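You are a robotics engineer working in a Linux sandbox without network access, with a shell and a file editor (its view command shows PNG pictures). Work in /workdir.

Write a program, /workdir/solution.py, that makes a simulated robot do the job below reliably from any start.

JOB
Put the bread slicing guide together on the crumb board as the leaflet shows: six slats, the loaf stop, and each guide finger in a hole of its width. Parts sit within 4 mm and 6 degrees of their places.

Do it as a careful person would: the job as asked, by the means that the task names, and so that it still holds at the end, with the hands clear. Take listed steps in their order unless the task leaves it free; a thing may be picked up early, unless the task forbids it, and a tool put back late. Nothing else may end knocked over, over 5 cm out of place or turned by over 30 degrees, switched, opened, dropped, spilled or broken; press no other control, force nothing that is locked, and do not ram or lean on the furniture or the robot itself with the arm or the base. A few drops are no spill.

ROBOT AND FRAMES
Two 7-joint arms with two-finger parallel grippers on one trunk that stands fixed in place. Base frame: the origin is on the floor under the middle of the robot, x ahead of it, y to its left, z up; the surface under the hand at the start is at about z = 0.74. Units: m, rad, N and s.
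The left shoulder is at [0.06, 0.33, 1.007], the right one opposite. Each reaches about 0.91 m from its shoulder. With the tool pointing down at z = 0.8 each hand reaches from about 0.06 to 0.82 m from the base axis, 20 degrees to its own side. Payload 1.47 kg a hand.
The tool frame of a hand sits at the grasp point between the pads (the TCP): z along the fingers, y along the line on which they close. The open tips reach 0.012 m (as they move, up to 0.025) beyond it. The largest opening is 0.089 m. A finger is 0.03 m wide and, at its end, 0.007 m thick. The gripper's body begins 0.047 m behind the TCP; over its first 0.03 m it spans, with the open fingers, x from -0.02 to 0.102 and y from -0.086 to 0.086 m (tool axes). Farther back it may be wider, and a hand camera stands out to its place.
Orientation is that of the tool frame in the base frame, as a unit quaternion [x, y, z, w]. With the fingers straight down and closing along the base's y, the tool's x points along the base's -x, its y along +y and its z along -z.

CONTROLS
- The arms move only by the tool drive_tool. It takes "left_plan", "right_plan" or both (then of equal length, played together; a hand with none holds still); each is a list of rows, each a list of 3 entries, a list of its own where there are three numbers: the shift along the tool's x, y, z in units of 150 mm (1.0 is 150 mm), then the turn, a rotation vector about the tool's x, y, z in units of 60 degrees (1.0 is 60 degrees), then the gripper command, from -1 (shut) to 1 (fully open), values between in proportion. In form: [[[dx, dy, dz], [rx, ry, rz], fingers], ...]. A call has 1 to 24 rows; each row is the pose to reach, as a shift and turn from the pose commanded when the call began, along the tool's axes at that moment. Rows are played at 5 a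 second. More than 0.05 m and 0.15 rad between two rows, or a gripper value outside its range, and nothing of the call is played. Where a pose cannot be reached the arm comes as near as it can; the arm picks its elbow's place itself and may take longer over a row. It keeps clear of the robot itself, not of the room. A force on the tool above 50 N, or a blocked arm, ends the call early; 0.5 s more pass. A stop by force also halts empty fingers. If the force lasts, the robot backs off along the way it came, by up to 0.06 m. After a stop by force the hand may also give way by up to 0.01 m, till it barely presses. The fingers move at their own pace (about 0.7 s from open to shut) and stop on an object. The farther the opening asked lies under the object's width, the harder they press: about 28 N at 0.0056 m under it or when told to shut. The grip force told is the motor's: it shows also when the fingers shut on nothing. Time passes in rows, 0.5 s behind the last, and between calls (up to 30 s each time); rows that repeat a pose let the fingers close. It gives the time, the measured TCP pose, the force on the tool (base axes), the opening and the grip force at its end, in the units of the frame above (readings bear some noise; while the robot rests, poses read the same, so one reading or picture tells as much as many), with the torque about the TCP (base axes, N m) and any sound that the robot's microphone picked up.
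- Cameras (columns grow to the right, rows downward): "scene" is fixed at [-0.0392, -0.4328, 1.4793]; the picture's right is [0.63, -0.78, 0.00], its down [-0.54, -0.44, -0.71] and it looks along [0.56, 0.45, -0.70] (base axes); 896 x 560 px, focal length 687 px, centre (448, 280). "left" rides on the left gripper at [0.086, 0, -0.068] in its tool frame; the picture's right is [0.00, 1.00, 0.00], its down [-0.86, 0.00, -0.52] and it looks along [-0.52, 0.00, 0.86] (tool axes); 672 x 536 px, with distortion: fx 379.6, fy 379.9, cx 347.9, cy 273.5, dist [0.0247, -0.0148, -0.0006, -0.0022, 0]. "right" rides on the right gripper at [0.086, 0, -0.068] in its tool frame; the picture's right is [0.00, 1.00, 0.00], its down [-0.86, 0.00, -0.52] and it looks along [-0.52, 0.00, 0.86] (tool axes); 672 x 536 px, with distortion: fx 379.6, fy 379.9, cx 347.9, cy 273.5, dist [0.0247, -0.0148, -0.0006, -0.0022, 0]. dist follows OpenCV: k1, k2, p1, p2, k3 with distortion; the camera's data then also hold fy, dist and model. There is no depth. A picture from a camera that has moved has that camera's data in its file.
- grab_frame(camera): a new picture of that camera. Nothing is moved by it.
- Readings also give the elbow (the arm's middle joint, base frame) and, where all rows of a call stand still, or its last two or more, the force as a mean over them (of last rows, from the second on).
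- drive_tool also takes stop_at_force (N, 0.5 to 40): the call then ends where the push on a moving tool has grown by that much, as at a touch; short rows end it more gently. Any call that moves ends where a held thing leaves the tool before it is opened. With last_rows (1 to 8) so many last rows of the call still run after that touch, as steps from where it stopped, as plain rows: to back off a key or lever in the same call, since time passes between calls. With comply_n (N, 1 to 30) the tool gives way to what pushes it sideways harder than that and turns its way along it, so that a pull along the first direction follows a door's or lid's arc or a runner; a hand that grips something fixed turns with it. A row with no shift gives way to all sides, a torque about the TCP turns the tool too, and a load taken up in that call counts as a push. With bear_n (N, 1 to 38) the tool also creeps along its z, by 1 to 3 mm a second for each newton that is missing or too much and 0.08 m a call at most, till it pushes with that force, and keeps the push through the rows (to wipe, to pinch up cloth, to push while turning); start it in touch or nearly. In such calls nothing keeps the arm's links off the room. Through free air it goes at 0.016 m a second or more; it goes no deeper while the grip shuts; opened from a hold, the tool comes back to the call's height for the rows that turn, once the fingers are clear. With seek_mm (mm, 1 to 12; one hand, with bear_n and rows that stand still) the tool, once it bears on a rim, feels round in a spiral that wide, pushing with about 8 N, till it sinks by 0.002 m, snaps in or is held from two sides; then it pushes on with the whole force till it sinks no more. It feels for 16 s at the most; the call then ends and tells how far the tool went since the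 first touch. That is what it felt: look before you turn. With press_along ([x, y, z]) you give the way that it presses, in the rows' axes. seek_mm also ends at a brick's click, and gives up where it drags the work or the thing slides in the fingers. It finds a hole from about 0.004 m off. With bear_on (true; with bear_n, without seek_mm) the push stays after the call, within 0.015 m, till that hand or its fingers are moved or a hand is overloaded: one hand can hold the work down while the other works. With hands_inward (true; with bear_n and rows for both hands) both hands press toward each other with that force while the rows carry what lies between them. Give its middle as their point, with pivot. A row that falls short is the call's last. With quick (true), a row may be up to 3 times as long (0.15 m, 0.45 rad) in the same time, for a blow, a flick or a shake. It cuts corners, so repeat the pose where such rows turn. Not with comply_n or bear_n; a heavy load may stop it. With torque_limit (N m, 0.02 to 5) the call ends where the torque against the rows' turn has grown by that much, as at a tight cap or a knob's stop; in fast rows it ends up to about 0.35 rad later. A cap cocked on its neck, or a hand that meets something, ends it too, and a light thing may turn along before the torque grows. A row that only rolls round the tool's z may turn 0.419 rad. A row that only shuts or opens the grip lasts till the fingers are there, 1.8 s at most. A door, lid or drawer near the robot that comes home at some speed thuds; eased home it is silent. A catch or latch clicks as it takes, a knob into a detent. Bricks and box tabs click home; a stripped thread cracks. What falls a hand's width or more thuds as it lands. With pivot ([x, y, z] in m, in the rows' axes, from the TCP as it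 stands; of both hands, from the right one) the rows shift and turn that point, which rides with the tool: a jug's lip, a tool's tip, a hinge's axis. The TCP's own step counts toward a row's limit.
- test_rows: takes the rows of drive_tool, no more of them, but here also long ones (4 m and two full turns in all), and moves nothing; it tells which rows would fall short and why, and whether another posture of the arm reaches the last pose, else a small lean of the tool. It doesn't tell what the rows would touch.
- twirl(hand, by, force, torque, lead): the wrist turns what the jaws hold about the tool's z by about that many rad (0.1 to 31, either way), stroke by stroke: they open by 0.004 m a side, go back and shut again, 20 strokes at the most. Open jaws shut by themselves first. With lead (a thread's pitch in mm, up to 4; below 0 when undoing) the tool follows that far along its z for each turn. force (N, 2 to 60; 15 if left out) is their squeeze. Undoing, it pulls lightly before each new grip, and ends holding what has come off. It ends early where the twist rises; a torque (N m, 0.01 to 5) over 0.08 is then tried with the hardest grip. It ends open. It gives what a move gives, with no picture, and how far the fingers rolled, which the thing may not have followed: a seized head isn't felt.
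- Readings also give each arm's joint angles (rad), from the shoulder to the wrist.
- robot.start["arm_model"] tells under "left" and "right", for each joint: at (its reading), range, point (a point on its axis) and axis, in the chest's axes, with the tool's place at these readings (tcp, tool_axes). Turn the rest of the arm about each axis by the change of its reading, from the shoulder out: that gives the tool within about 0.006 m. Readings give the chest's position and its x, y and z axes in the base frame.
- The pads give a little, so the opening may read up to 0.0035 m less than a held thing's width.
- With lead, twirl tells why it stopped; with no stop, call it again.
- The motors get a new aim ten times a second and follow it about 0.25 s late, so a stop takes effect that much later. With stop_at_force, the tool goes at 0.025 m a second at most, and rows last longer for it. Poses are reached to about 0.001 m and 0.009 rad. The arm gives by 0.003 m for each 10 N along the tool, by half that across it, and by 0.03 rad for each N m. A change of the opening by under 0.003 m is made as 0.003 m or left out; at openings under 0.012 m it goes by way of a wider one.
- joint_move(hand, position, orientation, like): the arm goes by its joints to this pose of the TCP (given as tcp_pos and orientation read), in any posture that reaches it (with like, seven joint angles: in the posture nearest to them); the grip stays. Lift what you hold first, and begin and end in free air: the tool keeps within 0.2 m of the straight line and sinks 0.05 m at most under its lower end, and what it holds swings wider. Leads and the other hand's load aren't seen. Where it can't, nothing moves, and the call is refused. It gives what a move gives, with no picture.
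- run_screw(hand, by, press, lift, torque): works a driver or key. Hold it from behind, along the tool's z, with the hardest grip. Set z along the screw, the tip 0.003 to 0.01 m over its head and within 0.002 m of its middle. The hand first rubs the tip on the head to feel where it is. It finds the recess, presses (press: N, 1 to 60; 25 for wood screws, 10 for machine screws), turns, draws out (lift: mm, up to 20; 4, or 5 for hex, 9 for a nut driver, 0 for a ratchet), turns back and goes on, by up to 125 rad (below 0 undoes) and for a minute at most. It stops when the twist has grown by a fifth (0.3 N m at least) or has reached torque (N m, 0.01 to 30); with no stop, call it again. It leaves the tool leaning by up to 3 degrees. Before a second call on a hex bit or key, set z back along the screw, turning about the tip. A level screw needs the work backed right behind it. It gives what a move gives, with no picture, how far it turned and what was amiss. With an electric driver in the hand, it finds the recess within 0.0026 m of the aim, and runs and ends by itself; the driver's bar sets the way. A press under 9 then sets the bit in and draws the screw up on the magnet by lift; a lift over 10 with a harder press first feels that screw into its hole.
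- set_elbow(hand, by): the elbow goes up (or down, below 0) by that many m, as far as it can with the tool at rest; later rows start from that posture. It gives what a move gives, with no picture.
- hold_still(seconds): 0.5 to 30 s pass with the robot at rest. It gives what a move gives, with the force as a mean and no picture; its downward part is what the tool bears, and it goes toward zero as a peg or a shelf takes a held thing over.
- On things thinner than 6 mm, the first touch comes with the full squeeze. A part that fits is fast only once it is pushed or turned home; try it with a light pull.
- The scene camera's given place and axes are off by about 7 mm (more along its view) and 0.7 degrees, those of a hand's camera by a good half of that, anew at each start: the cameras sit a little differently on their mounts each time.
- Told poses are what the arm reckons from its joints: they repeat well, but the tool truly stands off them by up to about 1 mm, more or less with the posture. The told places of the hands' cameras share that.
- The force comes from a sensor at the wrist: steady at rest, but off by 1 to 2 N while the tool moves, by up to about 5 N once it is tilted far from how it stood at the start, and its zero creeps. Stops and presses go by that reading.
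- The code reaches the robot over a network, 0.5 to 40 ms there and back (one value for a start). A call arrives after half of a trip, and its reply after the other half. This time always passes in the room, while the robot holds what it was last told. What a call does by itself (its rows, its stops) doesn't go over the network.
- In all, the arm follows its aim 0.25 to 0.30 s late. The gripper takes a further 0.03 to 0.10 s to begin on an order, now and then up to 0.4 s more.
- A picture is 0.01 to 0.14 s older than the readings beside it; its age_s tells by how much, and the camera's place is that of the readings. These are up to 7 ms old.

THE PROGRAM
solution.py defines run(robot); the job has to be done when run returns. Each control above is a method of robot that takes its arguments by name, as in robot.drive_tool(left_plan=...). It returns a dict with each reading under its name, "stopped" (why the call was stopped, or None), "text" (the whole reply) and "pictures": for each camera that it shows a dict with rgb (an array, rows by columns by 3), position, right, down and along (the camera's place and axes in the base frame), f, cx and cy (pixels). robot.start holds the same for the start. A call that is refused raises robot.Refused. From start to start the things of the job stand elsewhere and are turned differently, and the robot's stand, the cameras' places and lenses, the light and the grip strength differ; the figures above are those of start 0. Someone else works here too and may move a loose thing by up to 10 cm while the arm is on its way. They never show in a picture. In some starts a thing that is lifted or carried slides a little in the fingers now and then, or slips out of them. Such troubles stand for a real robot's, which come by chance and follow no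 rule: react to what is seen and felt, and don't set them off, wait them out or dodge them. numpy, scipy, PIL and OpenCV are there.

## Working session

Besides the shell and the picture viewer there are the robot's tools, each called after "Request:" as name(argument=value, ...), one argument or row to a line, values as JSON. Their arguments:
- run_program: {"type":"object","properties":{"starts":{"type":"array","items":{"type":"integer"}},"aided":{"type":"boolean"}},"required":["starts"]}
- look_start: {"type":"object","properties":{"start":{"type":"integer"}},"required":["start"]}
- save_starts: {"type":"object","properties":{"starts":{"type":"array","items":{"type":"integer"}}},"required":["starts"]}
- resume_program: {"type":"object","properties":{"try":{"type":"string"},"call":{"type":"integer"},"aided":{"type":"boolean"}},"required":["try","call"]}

Start 0 reads:
time: 0.0
left_tcp_pos: [0.4359, 0.155, 1.0446]
left_orientation: [0.0, 1.0, 0.0, 0.0]
left_force: [0.0, 0.0, 0.0]
left_ft_torque: [0.0, 0.0, 0.0]
left_gripper_width: 0.0888
left_grip_force: 0.0
left_joint angles: [0.7, -0.225, -0.236, 2.049, -0.054, 1.312, -2.66]
left_elbow: [0.056, 0.3489, 1.304]
right_tcp_pos: [0.425, -0.2815, 1.0405]
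right_orientation: [0.0, 1.0, -0.001, 0.0]
right_force: [0.0, 0.0, 0.0]
right_ft_torque: [0.0, 0.0, 0.0]
right_gripper_width: 0.0888
right_grip_force: 0.0
right_joint angles: [1.473, -0.827, -0.939, 2.154, -0.635, 1.564, -2.407]
right_elbow: [0.083, -0.5281, 1.228]
chest position: [0.0, -0.0001, 1.0071]
chest axes: [[1.0, 0.0004, 0.0], [-0.0004, 1.0, 0.0], [0.0, 0.0, 1.0]]
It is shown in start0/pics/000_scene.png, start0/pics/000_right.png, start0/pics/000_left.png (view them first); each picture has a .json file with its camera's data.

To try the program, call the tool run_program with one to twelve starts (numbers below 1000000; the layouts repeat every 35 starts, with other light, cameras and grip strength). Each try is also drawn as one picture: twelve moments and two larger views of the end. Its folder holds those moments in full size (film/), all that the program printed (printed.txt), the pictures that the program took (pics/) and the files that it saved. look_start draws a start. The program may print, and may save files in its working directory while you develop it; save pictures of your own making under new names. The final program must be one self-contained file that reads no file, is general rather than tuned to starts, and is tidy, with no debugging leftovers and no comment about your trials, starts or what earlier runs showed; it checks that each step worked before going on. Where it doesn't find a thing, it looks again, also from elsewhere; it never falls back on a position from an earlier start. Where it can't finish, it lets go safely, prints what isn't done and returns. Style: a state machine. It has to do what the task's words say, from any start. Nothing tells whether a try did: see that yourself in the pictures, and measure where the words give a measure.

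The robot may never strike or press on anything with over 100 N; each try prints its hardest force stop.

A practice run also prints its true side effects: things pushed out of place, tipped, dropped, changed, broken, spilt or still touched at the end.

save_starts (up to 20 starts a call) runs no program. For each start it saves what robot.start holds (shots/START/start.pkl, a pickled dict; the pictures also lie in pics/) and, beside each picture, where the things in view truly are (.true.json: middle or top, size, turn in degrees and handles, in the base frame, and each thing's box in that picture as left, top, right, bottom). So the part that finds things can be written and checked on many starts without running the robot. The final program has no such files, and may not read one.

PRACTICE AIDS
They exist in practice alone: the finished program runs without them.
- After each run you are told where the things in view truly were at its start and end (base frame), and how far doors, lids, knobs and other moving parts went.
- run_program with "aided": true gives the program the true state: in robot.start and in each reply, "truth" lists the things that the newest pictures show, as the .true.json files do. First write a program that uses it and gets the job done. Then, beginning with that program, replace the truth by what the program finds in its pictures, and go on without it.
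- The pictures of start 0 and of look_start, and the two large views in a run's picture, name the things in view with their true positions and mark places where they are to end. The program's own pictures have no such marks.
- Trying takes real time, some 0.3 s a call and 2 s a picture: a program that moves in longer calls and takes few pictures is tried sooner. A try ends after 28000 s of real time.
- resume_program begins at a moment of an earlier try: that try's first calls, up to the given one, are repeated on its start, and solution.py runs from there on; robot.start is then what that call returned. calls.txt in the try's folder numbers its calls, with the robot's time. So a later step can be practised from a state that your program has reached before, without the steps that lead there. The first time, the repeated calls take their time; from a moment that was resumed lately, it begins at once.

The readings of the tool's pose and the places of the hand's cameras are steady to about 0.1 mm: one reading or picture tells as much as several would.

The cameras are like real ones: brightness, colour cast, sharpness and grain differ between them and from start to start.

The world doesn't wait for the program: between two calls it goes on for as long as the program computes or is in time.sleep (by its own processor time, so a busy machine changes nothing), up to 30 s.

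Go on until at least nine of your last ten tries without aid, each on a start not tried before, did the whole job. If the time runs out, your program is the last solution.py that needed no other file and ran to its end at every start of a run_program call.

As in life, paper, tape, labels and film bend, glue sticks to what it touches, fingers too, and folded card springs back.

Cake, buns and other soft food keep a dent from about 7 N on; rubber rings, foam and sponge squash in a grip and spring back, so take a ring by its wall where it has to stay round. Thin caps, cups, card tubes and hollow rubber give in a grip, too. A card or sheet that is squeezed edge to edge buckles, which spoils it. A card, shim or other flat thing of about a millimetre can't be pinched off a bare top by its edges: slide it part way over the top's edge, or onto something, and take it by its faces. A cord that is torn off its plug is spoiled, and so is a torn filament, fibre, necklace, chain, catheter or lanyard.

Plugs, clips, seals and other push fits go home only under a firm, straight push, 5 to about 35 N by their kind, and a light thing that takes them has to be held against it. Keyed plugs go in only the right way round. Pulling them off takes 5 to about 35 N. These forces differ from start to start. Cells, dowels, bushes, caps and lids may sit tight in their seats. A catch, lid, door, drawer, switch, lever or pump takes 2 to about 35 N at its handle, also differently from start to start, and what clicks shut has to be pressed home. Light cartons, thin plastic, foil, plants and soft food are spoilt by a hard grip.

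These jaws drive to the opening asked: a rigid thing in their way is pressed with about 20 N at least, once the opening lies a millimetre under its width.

```bash
cd /workdir; ls -laR . | head -50; cat start0/pics/*.json; nproc; free -g; python3 -c "import numpy, scipy, cv2, PIL, sys; print(sys.version, numpy.__version__, scipy.__version__, cv2.__version__, PIL.__version__)"
```

```text
.:
total 16
drwxr-xr-x  4 agent agent 4096 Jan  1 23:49 .
drwxr-xr-x 22 root  root  4096 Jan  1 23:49 ..
drwxr-xr-x  2 agent agent 4096 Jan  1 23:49 pics
drwxr-xr-x  3 agent agent 4096 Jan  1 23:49 start0

./pics:
total 8
drwxr-xr-x 2 agent agent 4096 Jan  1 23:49 .
drwxr-xr-x 4 agent agent 4096 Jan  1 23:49 ..

./start0:
total 12
drwxr-xr-x 3 agent agent 4096 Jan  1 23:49 .
drwxr-xr-x 4 agent agent 4096 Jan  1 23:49 ..
drwxr-xr-x 2 agent agent 4096 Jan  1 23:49 pics

./start0/pics:
total 1720
drwxr-xr-x 2 agent agent   4096 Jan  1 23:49 .
drwxr-xr-x 3 agent agent   4096 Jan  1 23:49 ..
-rw-r--r-- 1 agent agent    272 Jan  1  1970 000_left.json
-rw-r--r-- 1 agent agent 447905 Jan  1  1970 000_left.png
-rw-r--r-- 1 agent agent    277 Jan  1  1970 000_right.json
-rw-r--r-- 1 agent agent 542672 Jan  1  1970 000_right.png
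-rw-r--r-- 1 agent agent    199 Jan  1  1970 000_scene.json
-rw-r--r-- 1 agent agent 744609 Jan  1  1970 000_scene.png
{"position": [0.3508, 0.1559, 1.112], "right": [0.0003, 1.0, 0.0003], "down": [0.856, -0.0005, 0.5169], "along": [0.5169, 0.0001, -0.856], "f": 379.6, "cx": 347.9, "cy": 273.5, "fy": 379.9, "dist": [0.0247, -0.0148, -0.0006, -0.0022, 0], "model": "radial", "age_s": 0.066}{"position": [0.3389, -0.2801, 1.1094], "right": [0.0009, 1.0, -0.001], "down": [0.8562, -0.0002, 0.5166], "along": [0.5166, -0.0013, -0.8562], "f": 379.6, "cx": 347.9, "cy": 273.5, "fy": 379.9, "dist": [0.0247, -0.0148, -0.0006, -0.0022, 0], "model": "radial", "age_s": 0.086}{"position": [-0.0392, -0.4328, 1.4793], "right": [0.6304, -0.7763, 0.0], "down": [-0.5428, -0.4407, -0.7149], "along": [0.555, 0.4507, -0.6992], "f": 687.4, "cx": 448.0, "cy": 280.0, "age_s": 0.083}2
               total        used        free      shared  buff/cache   available
Mem:               3           0           3           0           0           3
Swap:              0           0           0
3.13.15 (main, Aug  5 2026, 12:25:43) [GCC 15.3.0] 2.3.5 1.16.1 4.12.0 12.3.0
```

View /workdir/start0/pics/000_scene.png

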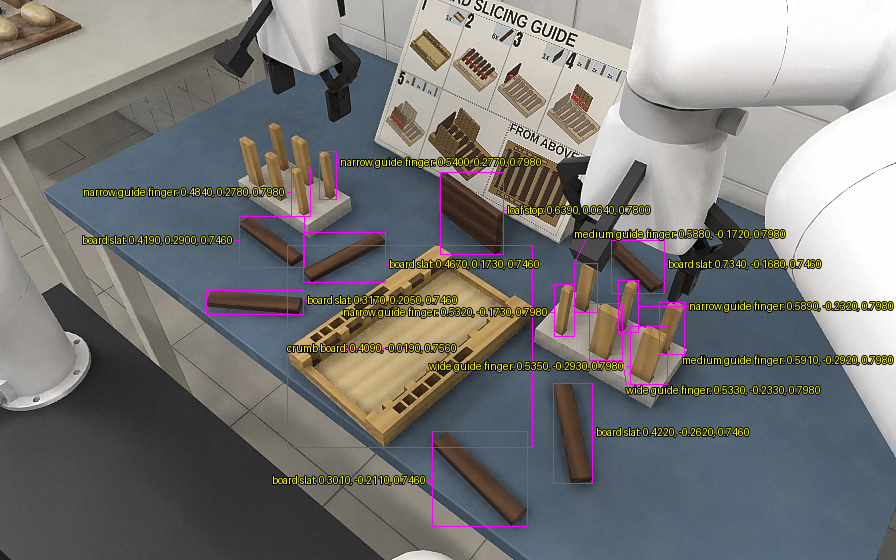

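View /workdir/start0/pics/000_right.png

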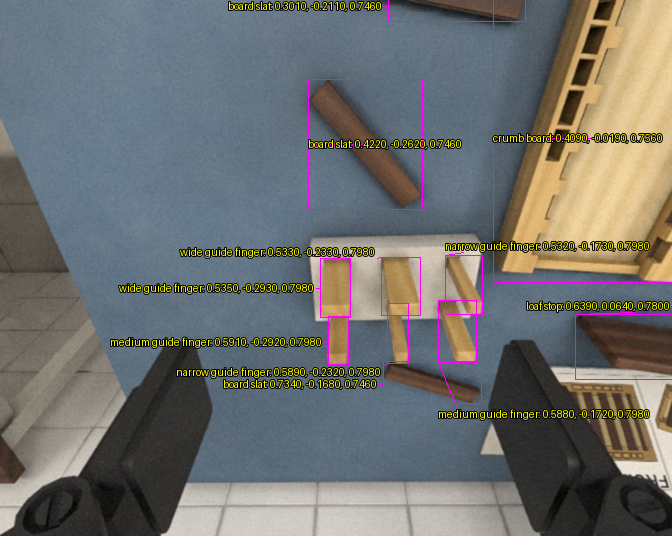

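View /workdir/start0/pics/000_left.png

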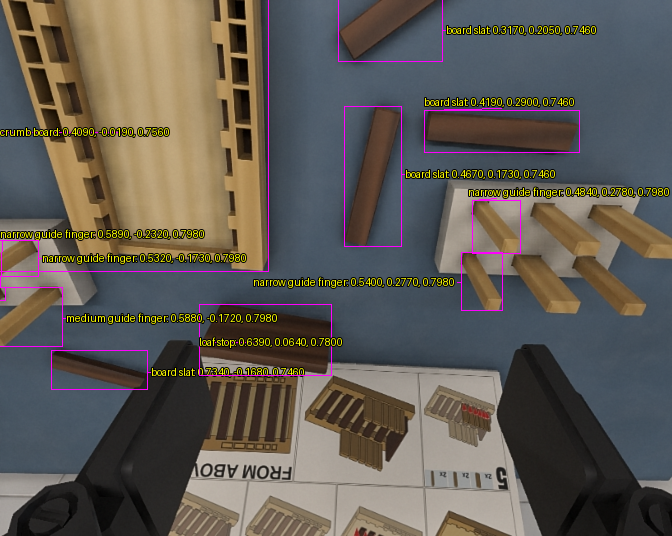

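Request:
save_starts(
  starts=[0,1,2,3,4,5,6,7,8,9,10,11,12,13,14,15,16,17,18,19],
)

```text
shots/0: start.pkl, pics/000_scene.true.json, pics/000_right.true.json, pics/000_left.true.json
shots/1: start.pkl, pics/000_scene.true.json, pics/000_right.true.json, pics/000_left.true.json
shots/2: start.pkl, pics/000_scene.true.json, pics/000_right.true.json, pics/000_left.true.json
shots/3: start.pkl, pics/000_scene.true.json, pics/000_right.true.json, pics/000_left.true.json
shots/4: start.pkl, pics/000_scene.true.json, pics/000_right.true.json, pics/000_left.true.json
shots/5: start.pkl, pics/000_scene.true.json, pics/000_right.true.json, pics/000_left.true.json
shots/6: start.pkl, pics/000_scene.true.json, pics/000_right.true.json, pics/000_left.true.json
shots/7: start.pkl, pics/000_scene.true.json, pics/000_right.true.json, pics/000_left.true.json
shots/8: start.pkl, pics/000_scene.true.json, pics/000_right.true.json, pics/000_left.true.json
shots/9: start.pkl, pics/000_scene.true.json, pics/000_right.true.json, pics/000_left.true.json
shots/10: start.pkl, pics/000_scene.true.json, pics/000_right.true.json, pics/000_left.true.json
shots/11: start.pkl, pics/000_scene.true.json, pics/000_right.true.json, pics/000_left.true.json
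shots/12: start.pkl, pics/000_scene.true.json, pics/000_right.true.json, pics/000_left.true.json
shots/13: start.pkl, pics/000_scene.true.json, pics/000_right.true.json, pics/000_left.true.json
shots/14: start.pkl, pics/000_scene.true.json, pics/000_right.true.json, pics/000_left.true.json
shots/15: start.pkl, pics/000_scene.true.json, pics/000_right.true.json, pics/000_left.true.json
shots/16: start.pkl, pics/000_scene.true.json, pics/000_right.true.json, pics/000_left.true.json
shots/17: start.pkl, pics/000_scene.true.json, pics/000_right.true.json, pics/000_left.true.json
shots/18: start.pkl, pics/000_scene.true.json, pics/000_right.true.json, pics/000_left.true.json
shots/19: start.pkl, pics/000_scene.true.json, pics/000_right.true.json, pics/000_left.true.json
```

Request:
look_start(
  start=1,
)

```text
time: 0.0
left_tcp_pos: [0.4148, 0.2054, 1.0469]
left_orientation: [-0.001, 1.0, 0.0, 0.002]
left_force: [0.0, 0.0, 0.0]
left_ft_torque: [0.0, 0.0, 0.0]
left_gripper_width: 0.0888
left_grip_force: 0.0
left_joint angles: [1.424, -0.59, -0.838, 2.142, -0.433, 1.433, -2.398]
left_elbow: [0.079, 0.4683, 1.2699]
right_tcp_pos: [0.4821, -0.6274, 1.0148]
right_orientation: [0.0, 1.0, 0.0, 0.0]
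right_force: [0.0, 0.0, 0.0]
right_ft_torque: [0.0, 0.0, 0.0]
right_gripper_width: 0.0888
right_grip_force: 0.1
right_joint angles: [-0.291, 0.138, -0.347, 1.745, 0.049, 1.267, 2.491]
right_elbow: [0.1408, -0.3729, 1.2902]
chest position: [0.0, -0.0001, 1.0069]
chest axes: [[1.0, 0.0004, 0.0], [-0.0004, 1.0, 0.0], [0.0, 0.0, 1.0]]
pictures: runs/002_start1/pics/000_scene.png, runs/002_start1/pics/000_right.png, runs/002_start1/pics/000_left.png
```

```bash
cd /workdir; ls . shots shots/0 shots/0/pics runs runs/*; cat shots/0/pics/000_scene.true.json; echo; python3 -c "
import pickle
s=pickle.load(open('shots/0/start.pkl','rb'))
for k,v in s.items():
    if k=='pictures':
        for c,p in v.items(): print(c,{a:(b if a!='rgb' else b.shape) for a,b in p.items()})
    else: print(k,':',v)
"
```

```text
.:
pics
runs
shots
start0

runs:
002_start1

runs/002_start1:
pics

shots:
0
1
10
11
12
13
14
15
16
17
18
19
2
3
4
5
6
7
8
9

shots/0:
pics
start.pkl

shots/0/pics:
000_left.json
000_left.png
000_left.true.json
000_right.json
000_right.png
000_right.true.json
000_scene.json
000_scene.png
000_scene.true.json
{"time_s": 0.0, "things": [{"name": "crumb board", "centre": [0.409, -0.019, 0.756], "size": [0.28, 0.184, 0.032], "yaw": -4.0, "tilt": 0, "foot_top_z": [0.74, 0.772], "box": [287, 245, 532, 447]}, {"name": "board slat", "centre": [0.317, 0.205, 0.746], "size": [0.024, 0.135, 0.012], "yaw": 33.0, "tilt": 0, "foot_top_z": [0.74, 0.752], "box": [206, 290, 303, 314]}, {"name": "board slat", "centre": [0.422, -0.262, 0.746], "size": [0.024, 0.135, 0.012], "yaw": 132.0, "tilt": 0, "foot_top_z": [0.74, 0.752], "box": [553, 383, 592, 483]}, {"name": "board slat", "centre": [0.419, 0.29, 0.746], "size": [0.024, 0.135, 0.012], "yaw": -4.0, "tilt": 0, "foot_top_z": [0.74, 0.752],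 "box": [239, 216, 304, 267]}, {"name": "board slat", "centre": [0.734, -0.168, 0.746], "size": [0.024, 0.135, 0.012], "yaw": 158.0, "tilt": 0, "foot_top_z": [0.74, 0.752], "box": [611, 240, 664, 293]}, {"name": "board slat", "centre": [0.467, 0.173, 0.746], "size": [0.024, 0.135, 0.012], "yaw": 78.0, "tilt": 0, "foot_top_z": [0.74, 0.752], "box": [303, 232, 385, 282]}, {"name": "board slat", "centre": [0.301, -0.211, 0.746], "size": [0.024, 0.135, 0.012], "yaw": -9.0, "tilt": 0, "foot_top_z": [0.74, 0.752], "box": [432, 431, 527, 526]}, {"name": "loaf stop", "centre": [0.639, 0.064, 0.78], "size": [0.012, 0.135, 0.08], "yaw": -11.0, "tilt": 0, "foot_top_z": [0.74, 0.82], "box": [440, 172, 503, 254]}, {"name": "narrow guide finger", "centre": [0.589, -0.232, 0.798], "size": [0.012, 0.012, 0.105], "yaw": -89.0, "tilt": 0, "foot_top_z": [0.746, 0.851], "box": [618, 280, 638, 332]}, {"name": "narrow guide finger", "centre": [0.532, -0.173, 0.798], "size": [0.012, 0.012, 0.105], "yaw": -89.0, "tilt": 0, "foot_top_z": [0.746, 0.851], "box": [554, 284, 574, 336]}, {"name": "medium guide finger", "centre": [0.588, -0.172, 0.798], "size": [0.018, 0.012, 0.105], "yaw": -89.0, "tilt": 0, "foot_top_z": [0.746, 0.851], "box": [574, 263, 597, 312]}, {"name": "medium guide finger", "centre": [0.591, -0.292, 0.798], "size": [0.018, 0.012, 0.105], "yaw": -89.0, "tilt": 0, "foot_top_z": [0.746, 0.851], "box": [659, 302, 684, 354]}, {"name": "wide guide finger", "centre": [0.535, -0.293, 0.798], "size": [0.026, 0.012, 0.105], "yaw": -89.0, "tilt": 0, "foot_top_z": [0.746, 0.851], "box": [630, 326, 667, 384]}, {"name": "wide guide finger", "centre": [0.533, -0.233, 0.798], "size": [0.026, 0.012, 0.105], "yaw": -89.0, "tilt": 0, "foot_top_z": [0.746, 0.851], "box": [589, 303, 622, 360]}, {"name":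 "narrow guide finger", "centre": [0.484, 0.278, 0.798], "size": [0.012, 0.012, 0.105], "yaw": -92.0, "tilt": 0, "foot_top_z": [0.746, 0.851], "box": [291, 167, 310, 216]}, {"name": "narrow guide finger", "centre": [0.54, 0.277, 0.798], "size": [0.012, 0.012, 0.105], "yaw": -92.0, "tilt": 0, "foot_top_z": [0.746, 0.851], "box": [319, 151, 336, 199]}]}
stopped : None
text : time: 0.0
left_tcp_pos: [0.4359, 0.155, 1.0446]
left_orientation: [0.0, 1.0, 0.0, 0.0]
left_force: [0.0, 0.0, 0.0]
left_ft_torque: [0.0, 0.0, 0.0]
left_gripper_width: 0.0888
left_grip_force: 0.0
left_joint angles: [0.7, -0.225, -0.236, 2.049, -0.054, 1.312, -2.66]
left_elbow: [0.056, 0.3489, 1.304]
right_tcp_pos: [0.425, -0.2815, 1.0405]
right_orientation: [0.0, 1.0, -0.001, 0.0]
right_force: [0.0, 0.0, 0.0]
right_ft_torque: [0.0, 0.0, 0.0]
right_gripper_width: 0.0888
right_grip_force: 0.0
right_joint angles: [1.473, -0.827, -0.939, 2.154, -0.635, 1.564, -2.407]
right_elbow: [0.083, -0.5281, 1.228]
chest position: [0.0, -0.0001, 1.0071]
chest axes: [[1.0, 0.0004, 0.0], [-0.0004, 1.0, 0.0], [0.0, 0.0, 1.0]]
time : 0.0
left_tcp_pos : [0.4359, 0.155, 1.0446]
left_orientation : [0.0, 1.0, 0.0, 0.0]
left_force : [0.0, 0.0, 0.0]
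left_ft_torque : [0.0, 0.0, 0.0]
left_gripper_width : 0.0888
left_grip_force : 0.0
left_joint angles : [0.7, -0.225, -0.236, 2.049, -0.054, 1.312, -2.66]
left_elbow : [0.056, 0.3489, 1.304]
right_tcp_pos : [0.425, -0.2815, 1.0405]
right_orientation : [0.0, 1.0, -0.001, 0.0]
right_force : [0.0, 0.0, 0.0]
right_ft_torque : [0.0, 0.0, 0.0]
right_gripper_width : 0.0888
right_grip_force : 0.0
right_joint angles : [1.473, -0.827, -0.939, 2.154, -0.635, 1.564, -2.407]
right_elbow : [0.083, -0.5281, 1.228]
chest position : [0.0, -0.0001, 1.0071]
chest axes : [[1.0, 0.0004, 0.0], [-0.0004, 1.0, 0.0], [0.0, 0.0, 1.0]]
scene {'position': array([-0.0392, -0.4328,  1.4793]), 'right': array([ 0.6304, -0.7763,  0.    ]), 'down': array([-0.5428, -0.4407, -0.7149]), 'along': array([ 0.555 ,  0.4507, -0.6992]), 'f': 687.4, 'cx': 448.0, 'cy': 280.0, 'age_s': 0.083, 'rgb': (560, 896, 3)}
right {'position': array([ 0.3389, -0.2801,  1.1094]), 'right': array([ 9.e-04,  1.e+00, -1.e-03]), 'down': array([ 8.562e-01, -2.000e-04,  5.166e-01]), 'along': array([ 0.5166, -0.0013, -0.8562]), 'f': 379.6, 'cx': 347.9, 'cy': 273.5, 'fy': 379.9, 'dist': array([ 0.0247, -0.0148, -0.0006, -0.0022,  0.    ]), 'model': 'radial', 'age_s': 0.086, 'rgb': (536, 672, 3)}
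left {'position': array([0.3508, 0.1559, 1.112 ]), 'right': array([3.e-04, 1.e+00, 3.e-04]), 'down': array([ 8.560e-01, -5.000e-04,  5.169e-01]), 'along': array([ 5.169e-01,  1.000e-04, -8.560e-01]), 'f': 379.6, 'cx': 347.9, 'cy': 273.5, 'fy': 379.9, 'dist': array([ 0.0247, -0.0148, -0.0006, -0.0022,  0.    ]), 'model': 'radial', 'age_s': 0.066, 'rgb': (536, 672, 3)}
arm_model : {'left': {'at': [0.69918, -0.22445, -0.23579, 2.04832, -0.05323, 1.31214, -2.65901], 'range': [[-3.05433, 3.05433], [-2.02458, 2.05949], [-3.05433, 3.05433], [-0.05236, 3.15905], [-3.05433, 3.05433], [-1.65806, 3.10669], [-3.05433, 3.05433]], 'point': [[0.06, 0.33, 0.0], [0.06, 0.33, 0.0], [0.0101, 0.372, 0.2856], [0.0561, 0.3493, 0.297], [0.3688, 0.1901, 0.2842], [0.3688, 0.1901, 0.2842], [0.4361, 0.1548, 0.1872]], 'axis': [[0.0, 0.0, -1.0], [0.6436, 0.7653, 0.0], [0.1704, -0.1433, -0.9749], [0.4515, 0.8908, -0.052], [-0.8562, 0.4489, 0.2559], [0.4642, 0.8857, -0.0005], [0.0004, 0.0004, 1.0]], 'slides': [False, False, False, False, False, False, False], 'tcp': [0.436, 0.1547, 0.0374], 'tool_axes': [[-1.0, 0.0002, 0.0004], [0.0002, 1.0, -0.0004], [-0.0004, -0.0004, -1.0]]}, 'right': {'at': [1.47271, -0.82641, -0.93829, 2.15286, -0.63547, 1.56294, -2.40698], 'range': [[-3.05433, 3.05433], [-2.02458, 2.05949], [-3.05433, 3.05433], [-0.05236, 3.15905], [-3.05433, 3.05433], [-1.65806, 3.10669], [-3.05433, 3.05433]], 'point': [[0.06, -0.33, 0.0], [0.06, -0.33, 0.0], [0.0389, -0.5445, 0.1985], [0.0831, -0.5277, 0.2213], [0.3687, -0.3322, 0.2805], [0.3687, -0.3322, 0.2805], [0.4251, -0.2814, 0.1834]], 'axis': [[0.0, 0.0, 1.0], [-0.9952, 0.0979, 0.0], [-0.072, -0.732, 0.6775], [-0.5349, 0.6016, 0.5932], [0.7428, 0.6695, -0.0093], [-0.6695, 0.7428, -0.0004], [-0.0008, -0.0013, -1.0]], 'slides': [False, False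, False, False, False, False, False], 'tcp': [0.425, -0.2816, 0.0336], 'tool_axes': [[-1.0, 0.001, 0.0008], [0.001, 1.0, -0.0013], [-0.0008, -0.0013, -1.0]]}}
```

View /workdir/runs/002_start1/pics/000_scene.png

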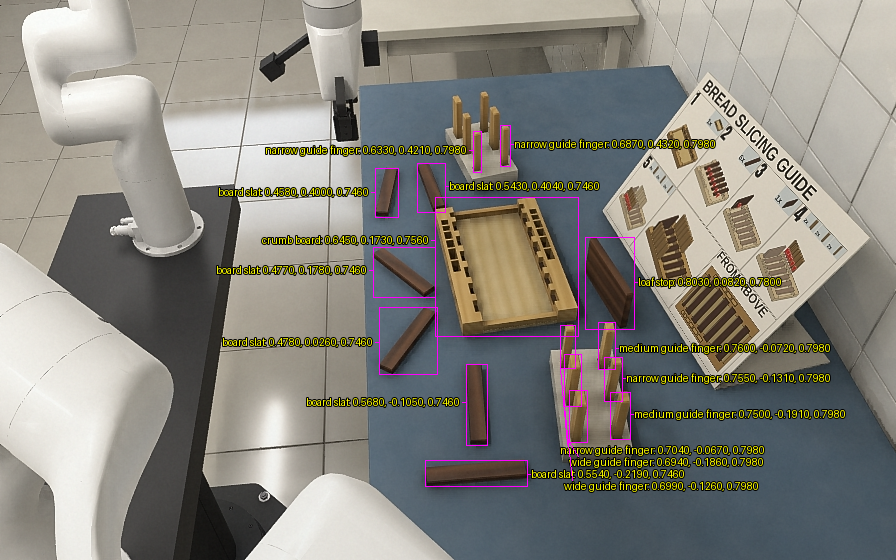

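```bash
cd /workdir; cat > survey.py <<'EOF'
import json,pickle,glob,sys
import numpy as np
for s in range(20):
    st=pickle.load(open(f'shots/{s}/start.pkl','rb'))
    th={}
    for c in ['scene','left','right']:
        for t in json.load(open(f'shots/{s}/pics/000_{c}.true.json'))['things']:
            th[(t['name'],tuple(t['centre']))]=t
    print('=== start',s,'L',st['left_tcp_pos'],st['left_orientation'],'R',st['right_tcp_pos'],st['right_orientation'],'chest',st['chest position'],'cam',st['pictures']['scene']['position'], st['pictures']['scene']['f'],st['pictures']['scene']['rgb'].shape,st['pictures']['left']['rgb'].shape,st['pictures']['left']['f'])
    for k,t in sorted(th.items()):
        print('   ',t['name'],t['centre'],t['size'],t['yaw'],t['tilt'])
EOF
python3 survey.py | head -150
```

```text
=== start 0 L [0.4359, 0.155, 1.0446] [0.0, 1.0, 0.0, 0.0] R [0.425, -0.2815, 1.0405] [0.0, 1.0, -0.001, 0.0] chest [0.0, -0.0001, 1.0071] cam [-0.0392 -0.4328  1.4793] 687.4 (560, 896, 3) (536, 672, 3) 379.6
    board slat [0.301, -0.211, 0.746] [0.024, 0.135, 0.012] -9.0 0
    board slat [0.317, 0.205, 0.746] [0.024, 0.135, 0.012] 33.0 0
    board slat [0.419, 0.29, 0.746] [0.024, 0.135, 0.012] -4.0 0
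    board slat [0.422, -0.262, 0.746] [0.024, 0.135, 0.012] 132.0 0
    board slat [0.467, 0.173, 0.746] [0.024, 0.135, 0.012] 78.0 0
    board slat [0.734, -0.168, 0.746] [0.024, 0.135, 0.012] 158.0 0
    crumb board [0.409, -0.019, 0.756] [0.28, 0.184, 0.032] -4.0 0
    loaf stop [0.639, 0.064, 0.78] [0.012, 0.135, 0.08] -11.0 0
    medium guide finger [0.588, -0.172, 0.798] [0.018, 0.012, 0.105] -89.0 0
    medium guide finger [0.591, -0.292, 0.798] [0.018, 0.012, 0.105] -89.0 0
    narrow guide finger [0.484, 0.278, 0.798] [0.012, 0.012, 0.105] -92.0 0
    narrow guide finger [0.532, -0.173, 0.798] [0.012, 0.012, 0.105] -89.0 0
    narrow guide finger [0.54, 0.277, 0.798] [0.012, 0.012, 0.105] -92.0 0
    narrow guide finger [0.589, -0.232, 0.798] [0.012, 0.012, 0.105] -89.0 0
    wide guide finger [0.533, -0.233, 0.798] [0.026, 0.012, 0.105] -89.0 0
    wide guide finger [0.535, -0.293, 0.798] [0.026, 0.012, 0.105] -89.0 0
=== start 1 L [0.4148, 0.2054, 1.0469] [-0.001, 1.0, 0.0, 0.002] R [0.4821, -0.6274, 1.0148] [0.0, 1.0, 0.0, 0.0] chest [0.0, -0.0001, 1.0069] cam [ 0.4804 -0.7653  1.6702] 769.3 (560, 896, 3) (536, 672, 3) 379.6
    board slat [0.458, 0.4, 0.746] [0.024, 0.135, 0.012] 170.0 0
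    board slat [0.477, 0.178, 0.746] [0.024, 0.135, 0.012] 38.0 0
    board slat [0.478, 0.026, 0.746] [0.024, 0.135, 0.012] 146.0 0
    board slat [0.543, 0.404, 0.746] [0.024, 0.135, 0.012] 9.0 0
    board slat [0.554, -0.219, 0.746] [0.024, 0.135, 0.012] -91.0 0
    board slat [0.568, -0.105, 0.746] [0.024, 0.135, 0.012] -4.0 0
    crumb board [0.645, 0.173, 0.756] [0.28, 0.184, 0.032] -86.0 0
    loaf stop [0.803, 0.082, 0.78] [0.012, 0.135, 0.08] 11.0 0
    medium guide finger [0.75, -0.191, 0.798] [0.018, 0.012, 0.105] -95.0 0
    medium guide finger [0.76, -0.072, 0.798] [0.018, 0.012, 0.105] -95.0 0
    narrow guide finger [0.633, 0.421, 0.798] [0.012, 0.012, 0.105] -78.0 0
    narrow guide finger [0.687, 0.432, 0.798] [0.012, 0.012, 0.105] -78.0 0
    narrow guide finger [0.704, -0.067, 0.798] [0.012, 0.012, 0.105] -95.0 0
    narrow guide finger [0.755, -0.131, 0.798] [0.012, 0.012, 0.105] -95.0 0
    wide guide finger [0.694, -0.186, 0.798] [0.026, 0.012, 0.105] -95.0 0
    wide guide finger [0.699, -0.126, 0.798] [0.026, 0.012, 0.105] -95.0 0
=== start 2 L [0.3754, 0.1101, 1.0793] [-0.001, 1.0, 0.0, -0.001] R [0.406, -0.2219, 1.0434] [0.0, 1.0, 0.0, 0.0] chest [-0.0, -0.0002, 1.0068] cam [0.2968 0.8212 1.4268] 574.2 (560, 896, 3) (536, 672, 3) 379.6
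    board slat [0.4, -0.201, 0.746] [0.024, 0.135, 0.012] -10.0 0
    board slat [0.407, 0.082, 0.746] [0.024, 0.135, 0.012] 168.0 0
    board slat [0.465, -0.335, 0.746] [0.024, 0.135, 0.012] -71.0 0
    board slat [0.487, 0.255, 0.746] [0.024, 0.135, 0.012] -66.0 0
    board slat [0.51, 0.411, 0.746] [0.024, 0.135, 0.012] 73.0 0
    board slat [0.737, -0.433, 0.746] [0.024, 0.135, 0.012] 101.0 0
    crumb board [0.561, 0.022, 0.756] [0.28, 0.184, 0.032] -96.0 0
    loaf stop [0.727, 0.031, 0.78] [0.012, 0.135, 0.08] 17.0 0
    medium guide finger [0.714, -0.189, 0.798] [0.018, 0.012, 0.105] -78.0 0
    medium guide finger [0.739, -0.306, 0.798] [0.018, 0.012, 0.105] -78.0 0
    narrow guide finger [0.624, 0.228, 0.798] [0.012, 0.012, 0.105] -87.0 0
    narrow guide finger [0.659, -0.2, 0.798] [0.012, 0.012, 0.105] -78.0 0
    narrow guide finger [0.68, 0.231, 0.798] [0.012, 0.012, 0.105] -87.0 0
    narrow guide finger [0.727, -0.247, 0.798] [0.012, 0.012, 0.105] -78.0 0
    wide guide finger [0.672, -0.259, 0.798] [0.026, 0.012, 0.105] -78.0 0
    wide guide finger [0.684, -0.318, 0.798] [0.026, 0.012, 0.105] -78.0 0
=== start 3 L [0.3721, 0.1237, 1.0788] [-0.001, 1.0, 0.0, 0.001] R [0.364, -0.2858, 1.0922] [-0.001, 1.0, -0.001, 0.0] chest [-0.0, 0.0, 1.0069] cam [0.3307 0.7774 1.4776] 514.0 (560, 896, 3) (536, 672, 3) 379.6
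    board slat [0.401, -0.021, 0.746] [0.024, 0.135, 0.012] 160.0 0
    board slat [0.402, -0.201, 0.746] [0.024, 0.135, 0.012] 171.0 0
    board slat [0.478, 0.288, 0.746] [0.024, 0.135, 0.012] -90.0 0
    board slat [0.488, -0.25, 0.746] [0.024, 0.135, 0.012] -12.0 0
    board slat [0.525, 0.422, 0.746] [0.024, 0.135, 0.012] 14.0 0
    board slat [0.547, -0.253, 0.746] [0.024, 0.135, 0.012] 0.0 0
    crumb board [0.588, -0.014, 0.756] [0.28, 0.184, 0.032] -90.0 0
    loaf stop [0.719, 0.055, 0.78] [0.012, 0.135, 0.08] 2.0 0
    medium guide finger [0.705, -0.245, 0.798] [0.018, 0.012, 0.105] -83.0 0
    medium guide finger [0.72, -0.364, 0.798] [0.018, 0.012, 0.105] -83.0 0
    narrow guide finger [0.65, -0.251, 0.798] [0.012, 0.012, 0.105] -83.0 0
    narrow guide finger [0.675, 0.255, 0.798] [0.012, 0.012, 0.105] -86.0 0
    narrow guide finger [0.712, -0.304, 0.798] [0.012, 0.012, 0.105] -83.0 0
    narrow guide finger [0.731, 0.258, 0.798] [0.012, 0.012, 0.105] -86.0 0
    wide guide finger [0.657, -0.311, 0.798] [0.026, 0.012, 0.105] -83.0 0
    wide guide finger [0.664, -0.371, 0.798] [0.026, 0.012, 0.105] -83.0 0
=== start 4 L [0.432, 0.1659, 1.0224] [0.001, 1.0, 0.001, 0.0] R [0.4324, -0.165, 1.0735] [0.0, 1.0, 0.0, 0.001] chest [-0.0, -0.0001, 1.0071] cam [0.3798 0.7891 1.4321] 572.3 (560, 896, 3) (536, 672, 3) 379.6
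    board slat [0.351, -0.032, 0.746] [0.024, 0.135, 0.012] 171.0 0
    board slat [0.376, 0.158, 0.746] [0.024, 0.135, 0.012] 3.0 0
    board slat [0.386, -0.231, 0.746] [0.024, 0.135, 0.012] 179.0 0
    board slat [0.446, -0.173, 0.746] [0.024, 0.135, 0.012] 8.0 0
    board slat [0.522, 0.379, 0.746] [0.024, 0.135, 0.012] -44.0 0
    board slat [0.55, -0.181, 0.746] [0.024, 0.135, 0.012] -174.0 0
    crumb board [0.518, 0.119, 0.756] [0.28, 0.184, 0.032] 86.0 0
    loaf stop [0.66, 0.043, 0.78] [0.012, 0.135, 0.08] -7.0 0
    medium guide finger [0.676, -0.093, 0.798] [0.018, 0.012, 0.105] -83.0 0
    medium guide finger [0.691, -0.212, 0.798] [0.018, 0.012, 0.105] -83.0 0
    narrow guide finger [0.621, -0.1, 0.798] [0.012, 0.012, 0.105] -83.0 0
    narrow guide finger [0.657, 0.326, 0.798] [0.012, 0.012, 0.105] -92.0 0
    narrow guide finger [0.684, -0.152, 0.798] [0.012, 0.012, 0.105] -83.0 0
    narrow guide finger [0.713, 0.324, 0.798] [0.012, 0.012, 0.105] -92.0 0
    wide guide finger [0.628, -0.159, 0.798] [0.026, 0.012, 0.105] -83.0 0
    wide guide finger [0.635, -0.219, 0.798] [0.026, 0.012, 0.105] -83.0 0
=== start 5 L [0.4766, 0.1229, 0.9956] [-0.002, 1.0, 0.0, -0.001] R [0.4274, -0.3339, 1.0726] [0.0, 1.0, 0.0, 0.0] chest [-0.0001, -0.0002, 1.0069] cam [-0.0395 -0.5261  1.3948] 762.8 (560, 896, 3) (536, 672, 3) 379.6
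    board slat [0.405, -0.281, 0.746] [0.024, 0.135, 0.012] -177.0 0
    board slat [0.484, 0.194, 0.746] [0.024, 0.135, 0.012] -136.0 0
    board slat [0.526, -0.285, 0.746] [0.024, 0.135, 0.012] -4.0 0
    board slat [0.583, 0.363, 0.746] [0.024, 0.135, 0.012] -15.0 0
    board slat [0.725, -0.343, 0.746] [0.024, 0.135, 0.012] 169.0 0
    board slat [0.845, 0.355, 0.746] [0.024, 0.135, 0.012] -22.0 0
    crumb board [0.574, -0.02, 0.756] [0.28, 0.184, 0.032] -91.0 0
    loaf stop [0.695, -0.058, 0.78] [0.012, 0.135, 0.08] -2.0 0
    medium guide finger [0.634, -0.333, 0.798] [0.018, 0.012, 0.105] -93.0 0
    medium guide finger [0.641, -0.213, 0.798] [0.018, 0.012, 0.105] -93.0 0
    narrow guide finger [0.585, -0.21, 0.798] [0.012, 0.012, 0.105] -93.0 0
    narrow guide finger [0.637, -0.273, 0.798] [0.012, 0.012, 0.105] -93.0 0
    narrow guide finger [0.671, 0.167, 0.798] [0.012, 0.012, 0.105] -84.0 0
    narrow guide finger [0.727, 0.173, 0.798] [0.012, 0.012, 0.105] -84.0 0
    wide guide finger [0.578, -0.33, 0.798] [0.026, 0.012, 0.105] -93.0 0
    wide guide finger [0.582, -0.27, 0.798] [0.026, 0.012, 0.105] -93.0 0
=== start 6 L [0.4569, 0.0736, 1.0252] [0.0, 1.0, 0.0, 0.001] R [0.4203, -0.329, 1.0462] [0.0, 1.0, 0.0, 0.0] chest [0.0, -0.0, 1.0068] cam [-0.3781 -1.5177  2.2581] 769.3 (560, 896, 3) (536, 672, 3) 379.6
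    board slat [0.465, 0.232, 0.746] [0.024, 0.135, 0.012] -172.0 0
    board slat [0.548, -0.464, 0.746] [0.024, 0.135, 0.012] -80.0 0
    board slat [0.548, -0.31, 0.746] [0.024, 0.135, 0.012] -64.0 0
    board slat [0.562, 0.318, 0.746] [0.024, 0.135, 0.012] -43.0 0
    board slat [0.85, -0.383, 0.746] [0.024, 0.135, 0.012] 11.0 0
    board slat [0.889, 0.277, 0.746] [0.024, 0.135, 0.012] 8.0 0
    crumb board [0.58, -0.073, 0.756] [0.28, 0.184, 0.032] 20.0 0
    loaf stop [0.772, -0.041, 0.78] [0.012, 0.135, 0.08] -5.0 0
    medium guide finger [0.75, -0.383, 0.798] [0.018, 0.012, 0.105] -94.0 0
    medium guide finger [0.759, -0.263, 0.798] [0.018, 0.012, 0.105] -94.0 0
    narrow guide finger [0.676, 0.212, 0.798] [0.012, 0.012, 0.105] -86.0 0
    narrow guide finger [0.703, -0.259, 0.798] [0.012, 0.012, 0.105] -94.0 0
    narrow guide finger [0.732, 0.216, 0.798] [0.012, 0.012, 0.105] -86.0 0
    narrow guide finger [0.754, -0.323, 0.798] [0.012, 0.012, 0.105] -94.0 0
    wide guide finger [0.694, -0.379, 0.798] [0.026, 0.012, 0.105] -94.0 0
    wide guide finger [0.698, -0.319, 0.798] [0.026, 0.012, 0.105] -94.0 0
=== start 7 L [0.5721, 0.2172, 0.9848] [-0.001, 1.0, -0.001, 0.001] R [0.4266, -0.1795, 1.0136] [0.0, 1.0, 0.0, 0.0] chest [0.0, 0.0001, 1.0067] cam [0.3296 0.9532 1.3814] 621.7 (560, 896, 3) (536, 672, 3) 379.6
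    board slat [0.427, -0.191, 0.746] [0.024, 0.135, 0.012] 147.0 0
    board slat [0.466, 0.354, 0.746] [0.024, 0.135, 0.012] -25.0 0
    board slat [0.507, 0.51, 0.746] [0.024, 0.135, 0.012] 112.0 0
    board slat [0.531, -0.184, 0.746] [0.024, 0.135, 0.012] -160.0 0
    board slat [0.565, 0.365, 0.746] [0.024, 0.135, 0.012] -22.0 0
    board slat [0.794, -0.215, 0.746] [0.024, 0.135, 0.012] 146.0 0
    crumb board [0.53, 0.093, 0.756] [0.28, 0.184, 0.032] 149.0 0
    loaf stop [0.734, 0.002, 0.78] [0.012, 0.135, 0.08] 9.0 0
    medium guide finger [0.67, -0.149, 0.798] [0.018, 0.012, 0.105] -88.0 0
    medium guide finger [0.675, -0.269, 0.798] [0.018, 0.012, 0.105] -88.0 0
    narrow guide finger [0.614, -0.151, 0.798] [0.012, 0.012, 0.105] -88.0 0
    narrow guide finger [0.672, -0.209, 0.798] [0.012, 0.012, 0.105] -88.0 0
    narrow guide finger [0.713, 0.303, 0.798] [0.012, 0.012, 0.105] -83.0 0
    narrow guide finger [0.768, 0.309, 0.798] [0.012, 0.012, 0.105] -83.0 0
    wide guide finger [0.616, -0.211, 0.798] [0.026, 0.012, 0.105] -88.0 0
    wide guide finger [0.619, -0.271, 0.798] [0.026, 0.012, 0.105] -88.0 0
=== start 8 L [0.444, 0.1291, 1.0458] [-0.002, 1.0, 0.001, -0.001] R [0.4082, -0.2181, 1.0864] [-0.001, 1.0, 0.0, 0.0] chest [0.0001, 0.0002, 1.007] cam [0.2416 0.727  1.5767] 742.3 (560, 896, 3) (536, 672, 3) 379.6
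    board slat [0.306, -0.205, 0.746] [0.024, 0.135, 0.012] 11.0 0
    board slat [0.317, 0.029, 0.746] [0.024, 0.135, 0.012] 36.0 0
    board slat [0.394, -0.172, 0.746] [0.024, 0.135, 0.012] -8.0 0
    board slat [0.405, 0.322, 0.746] [0.024, 0.135, 0.012] 26.0 0
    board slat [0.448, -0.177, 0.746] [0.024, 0.135, 0.012] -1.0 0
    board slat [0.672, 0.434, 0.746] [0.024, 0.135, 0.012] -174.0 0
    crumb board [0.492, 0.064, 0.756] [0.28, 0.184, 0.032] -86.0 0
    loaf stop [0.636, 0.117, 0.78] [0.012, 0.135, 0.08] -5.0 0
    medium guide finger [0.599, -0.141, 0.798] [0.018, 0.012, 0.105] -75.0 0
    medium guide finger [0.631, -0.257, 0.798] [0.018, 0.012, 0.105] -75.0 0
    narrow guide finger [0.535, 0.306, 0.798] [0.012, 0.012, 0.105] -89.0 0
    narrow guide finger [0.545, -0.156, 0.798] [0.012, 0.012, 0.105] -75.0 0
    narrow guide finger [0.591, 0.306, 0.798] [0.012, 0.012, 0.105] -89.0 0Traceback (most recent call last):
  File "/workdir/survey.py", line 11, in <module>
    print('   ',t['name'],t['centre'],t['size'],t['yaw'],t['tilt'])
    ~~~~~^^^^^^^^^^^^^^^^^^^^^^^^^^^^^^^^^^^^^^^^^^^^^^^^^^^^^^^^^^
BrokenPipeError: [Errno 32] Broken pipe
```

```bash
cd /workdir; python3 -c "
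import cv2,numpy as np
for k in range(0,20,6):
    ims=[cv2.imread(f'shots/{s}/pics/000_scene.png') for s in range(k,min(k+6,20))]
    while len(ims)<6: ims.append(np.zeros_like(ims[0]))
    ims=[cv2.resize(i,(896,560)) for i in ims]
    m=np.vstack([np.hstack(ims[i:i+2]) for i in (0,2,4)])
    cv2.imwrite(f'pics/m{k}.png',m)
"
```

```text
(no output)
```

View /workdir/pics/m0.png

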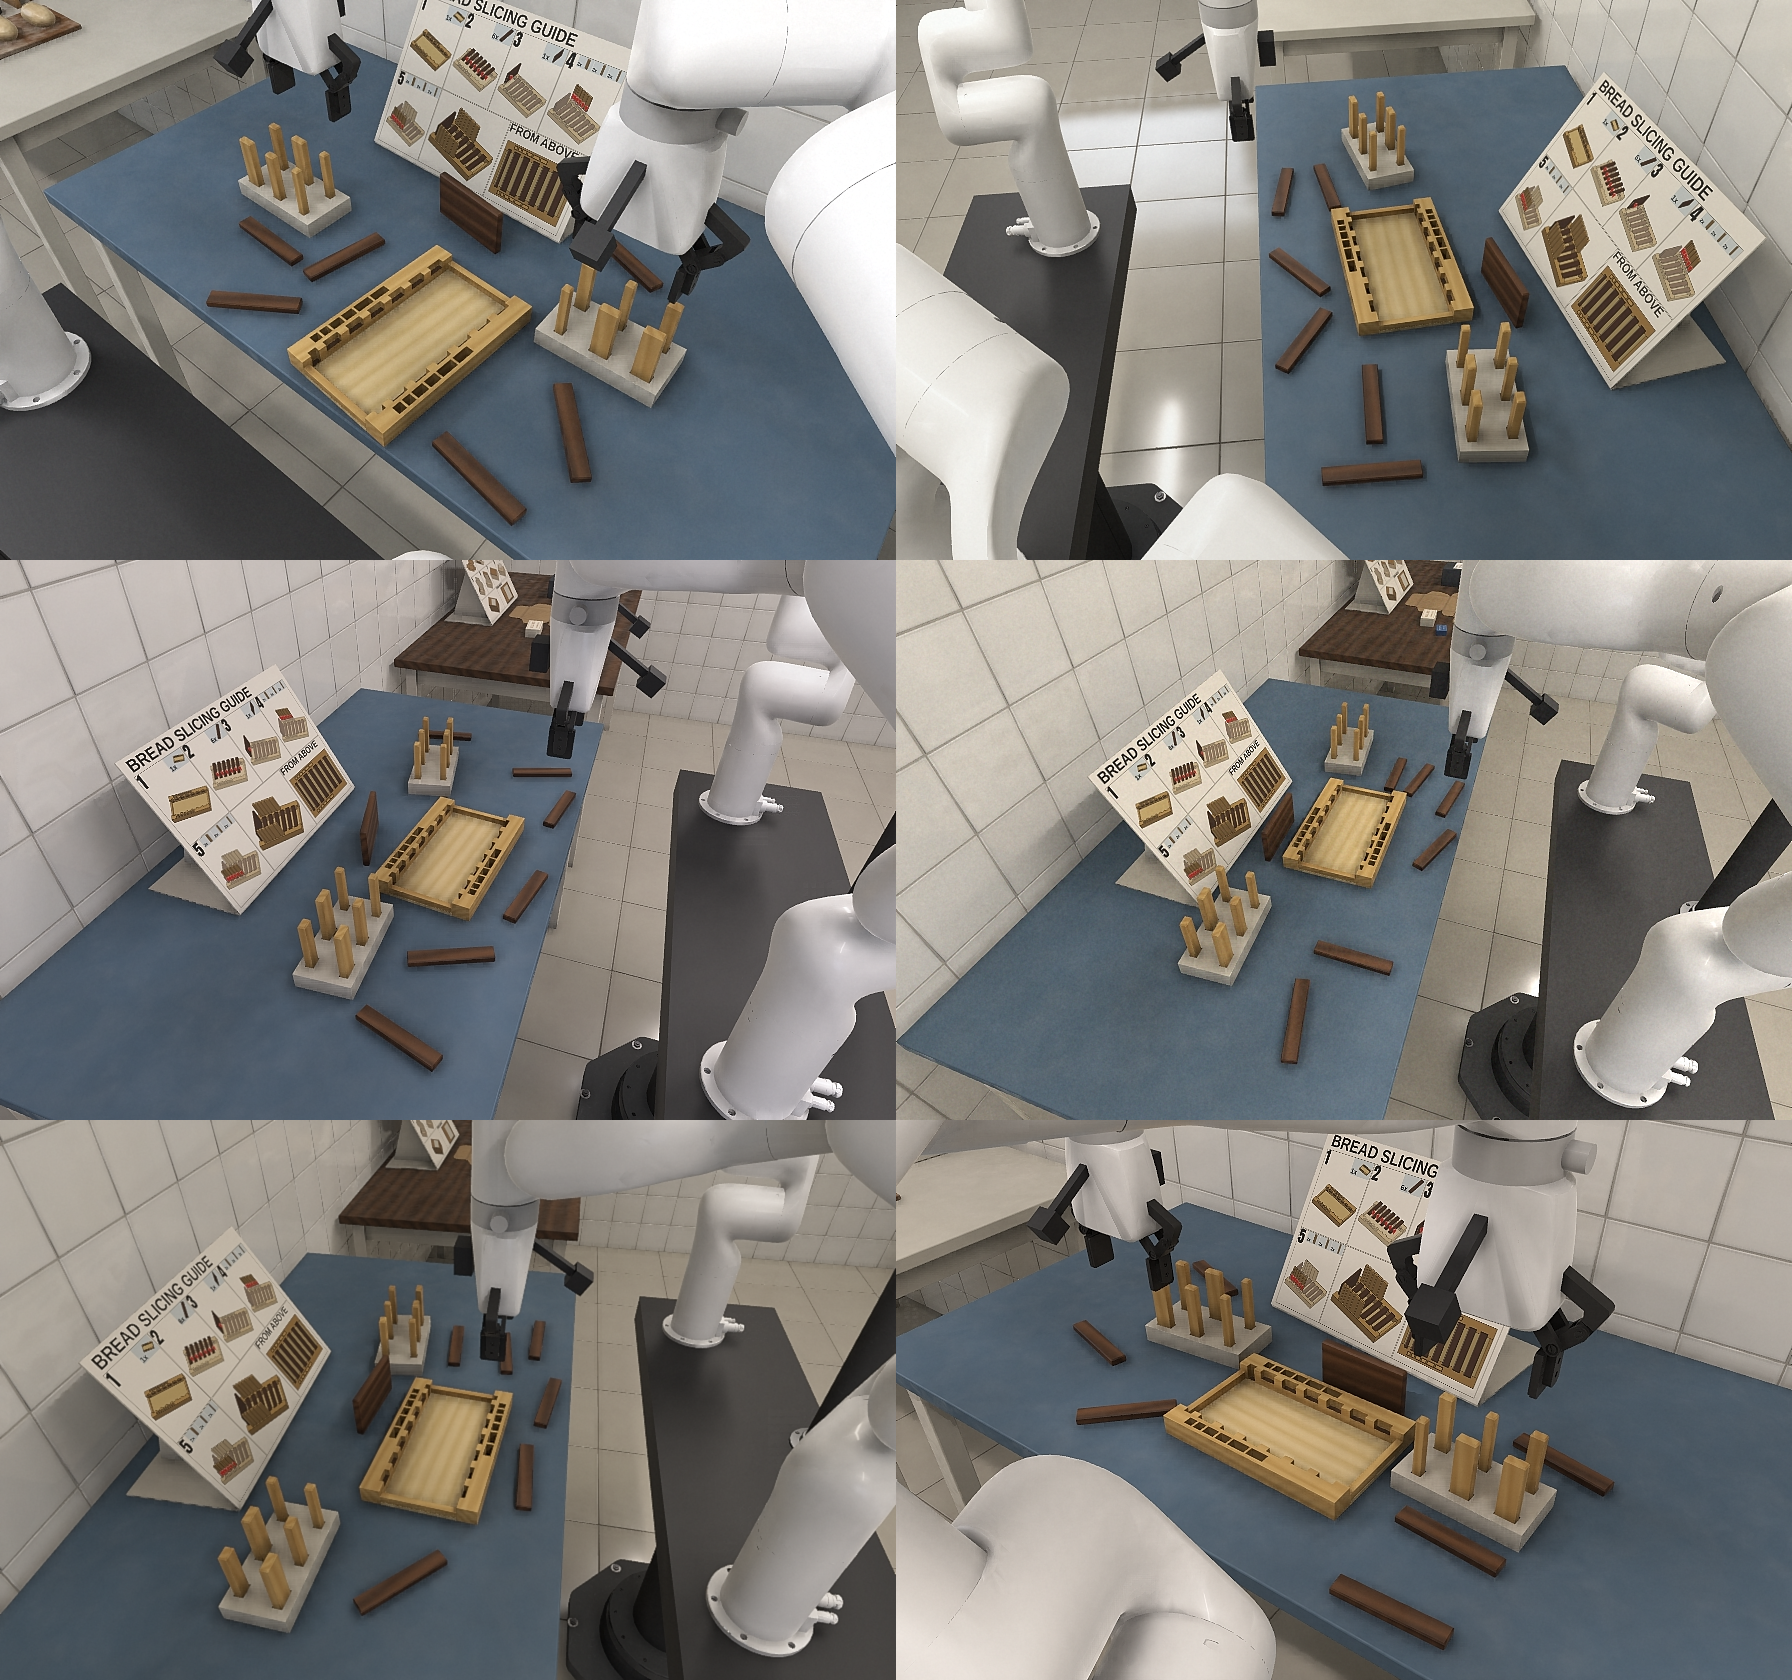

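Request:
save_starts(
  starts=[20,21,22,23,24,25,26,27,28,29,30,31,32,33,34],
)

```text
shots/20: start.pkl, pics/000_scene.true.json, pics/000_right.true.json, pics/000_left.true.json
shots/21: start.pkl, pics/000_scene.true.json, pics/000_right.true.json, pics/000_left.true.json
shots/22: start.pkl, pics/000_scene.true.json, pics/000_right.true.json, pics/000_left.true.json
shots/23: start.pkl, pics/000_scene.true.json, pics/000_right.true.json, pics/000_left.true.json
shots/24: start.pkl, pics/000_scene.true.json, pics/000_right.true.json, pics/000_left.true.json
shots/25: start.pkl, pics/000_scene.true.json, pics/000_right.true.json, pics/000_left.true.json
shots/26: start.pkl, pics/000_scene.true.json, pics/000_right.true.json, pics/000_left.true.json
shots/27: start.pkl, pics/000_scene.true.json, pics/000_right.true.json, pics/000_left.true.json
shots/28: start.pkl, pics/000_scene.true.json, pics/000_right.true.json, pics/000_left.true.json
shots/29: start.pkl, pics/000_scene.true.json, pics/000_right.true.json, pics/000_left.true.json
shots/30: start.pkl, pics/000_scene.true.json, pics/000_right.true.json, pics/000_left.true.json
shots/31: start.pkl, pics/000_scene.true.json, pics/000_right.true.json, pics/000_left.true.json
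shots/32: start.pkl, pics/000_scene.true.json, pics/000_right.true.json, pics/000_left.true.json
shots/33: start.pkl, pics/000_scene.true.json, pics/000_right.true.json, pics/000_left.true.json
shots/34: start.pkl, pics/000_scene.true.json, pics/000_right.true.json, pics/000_left.true.json
```

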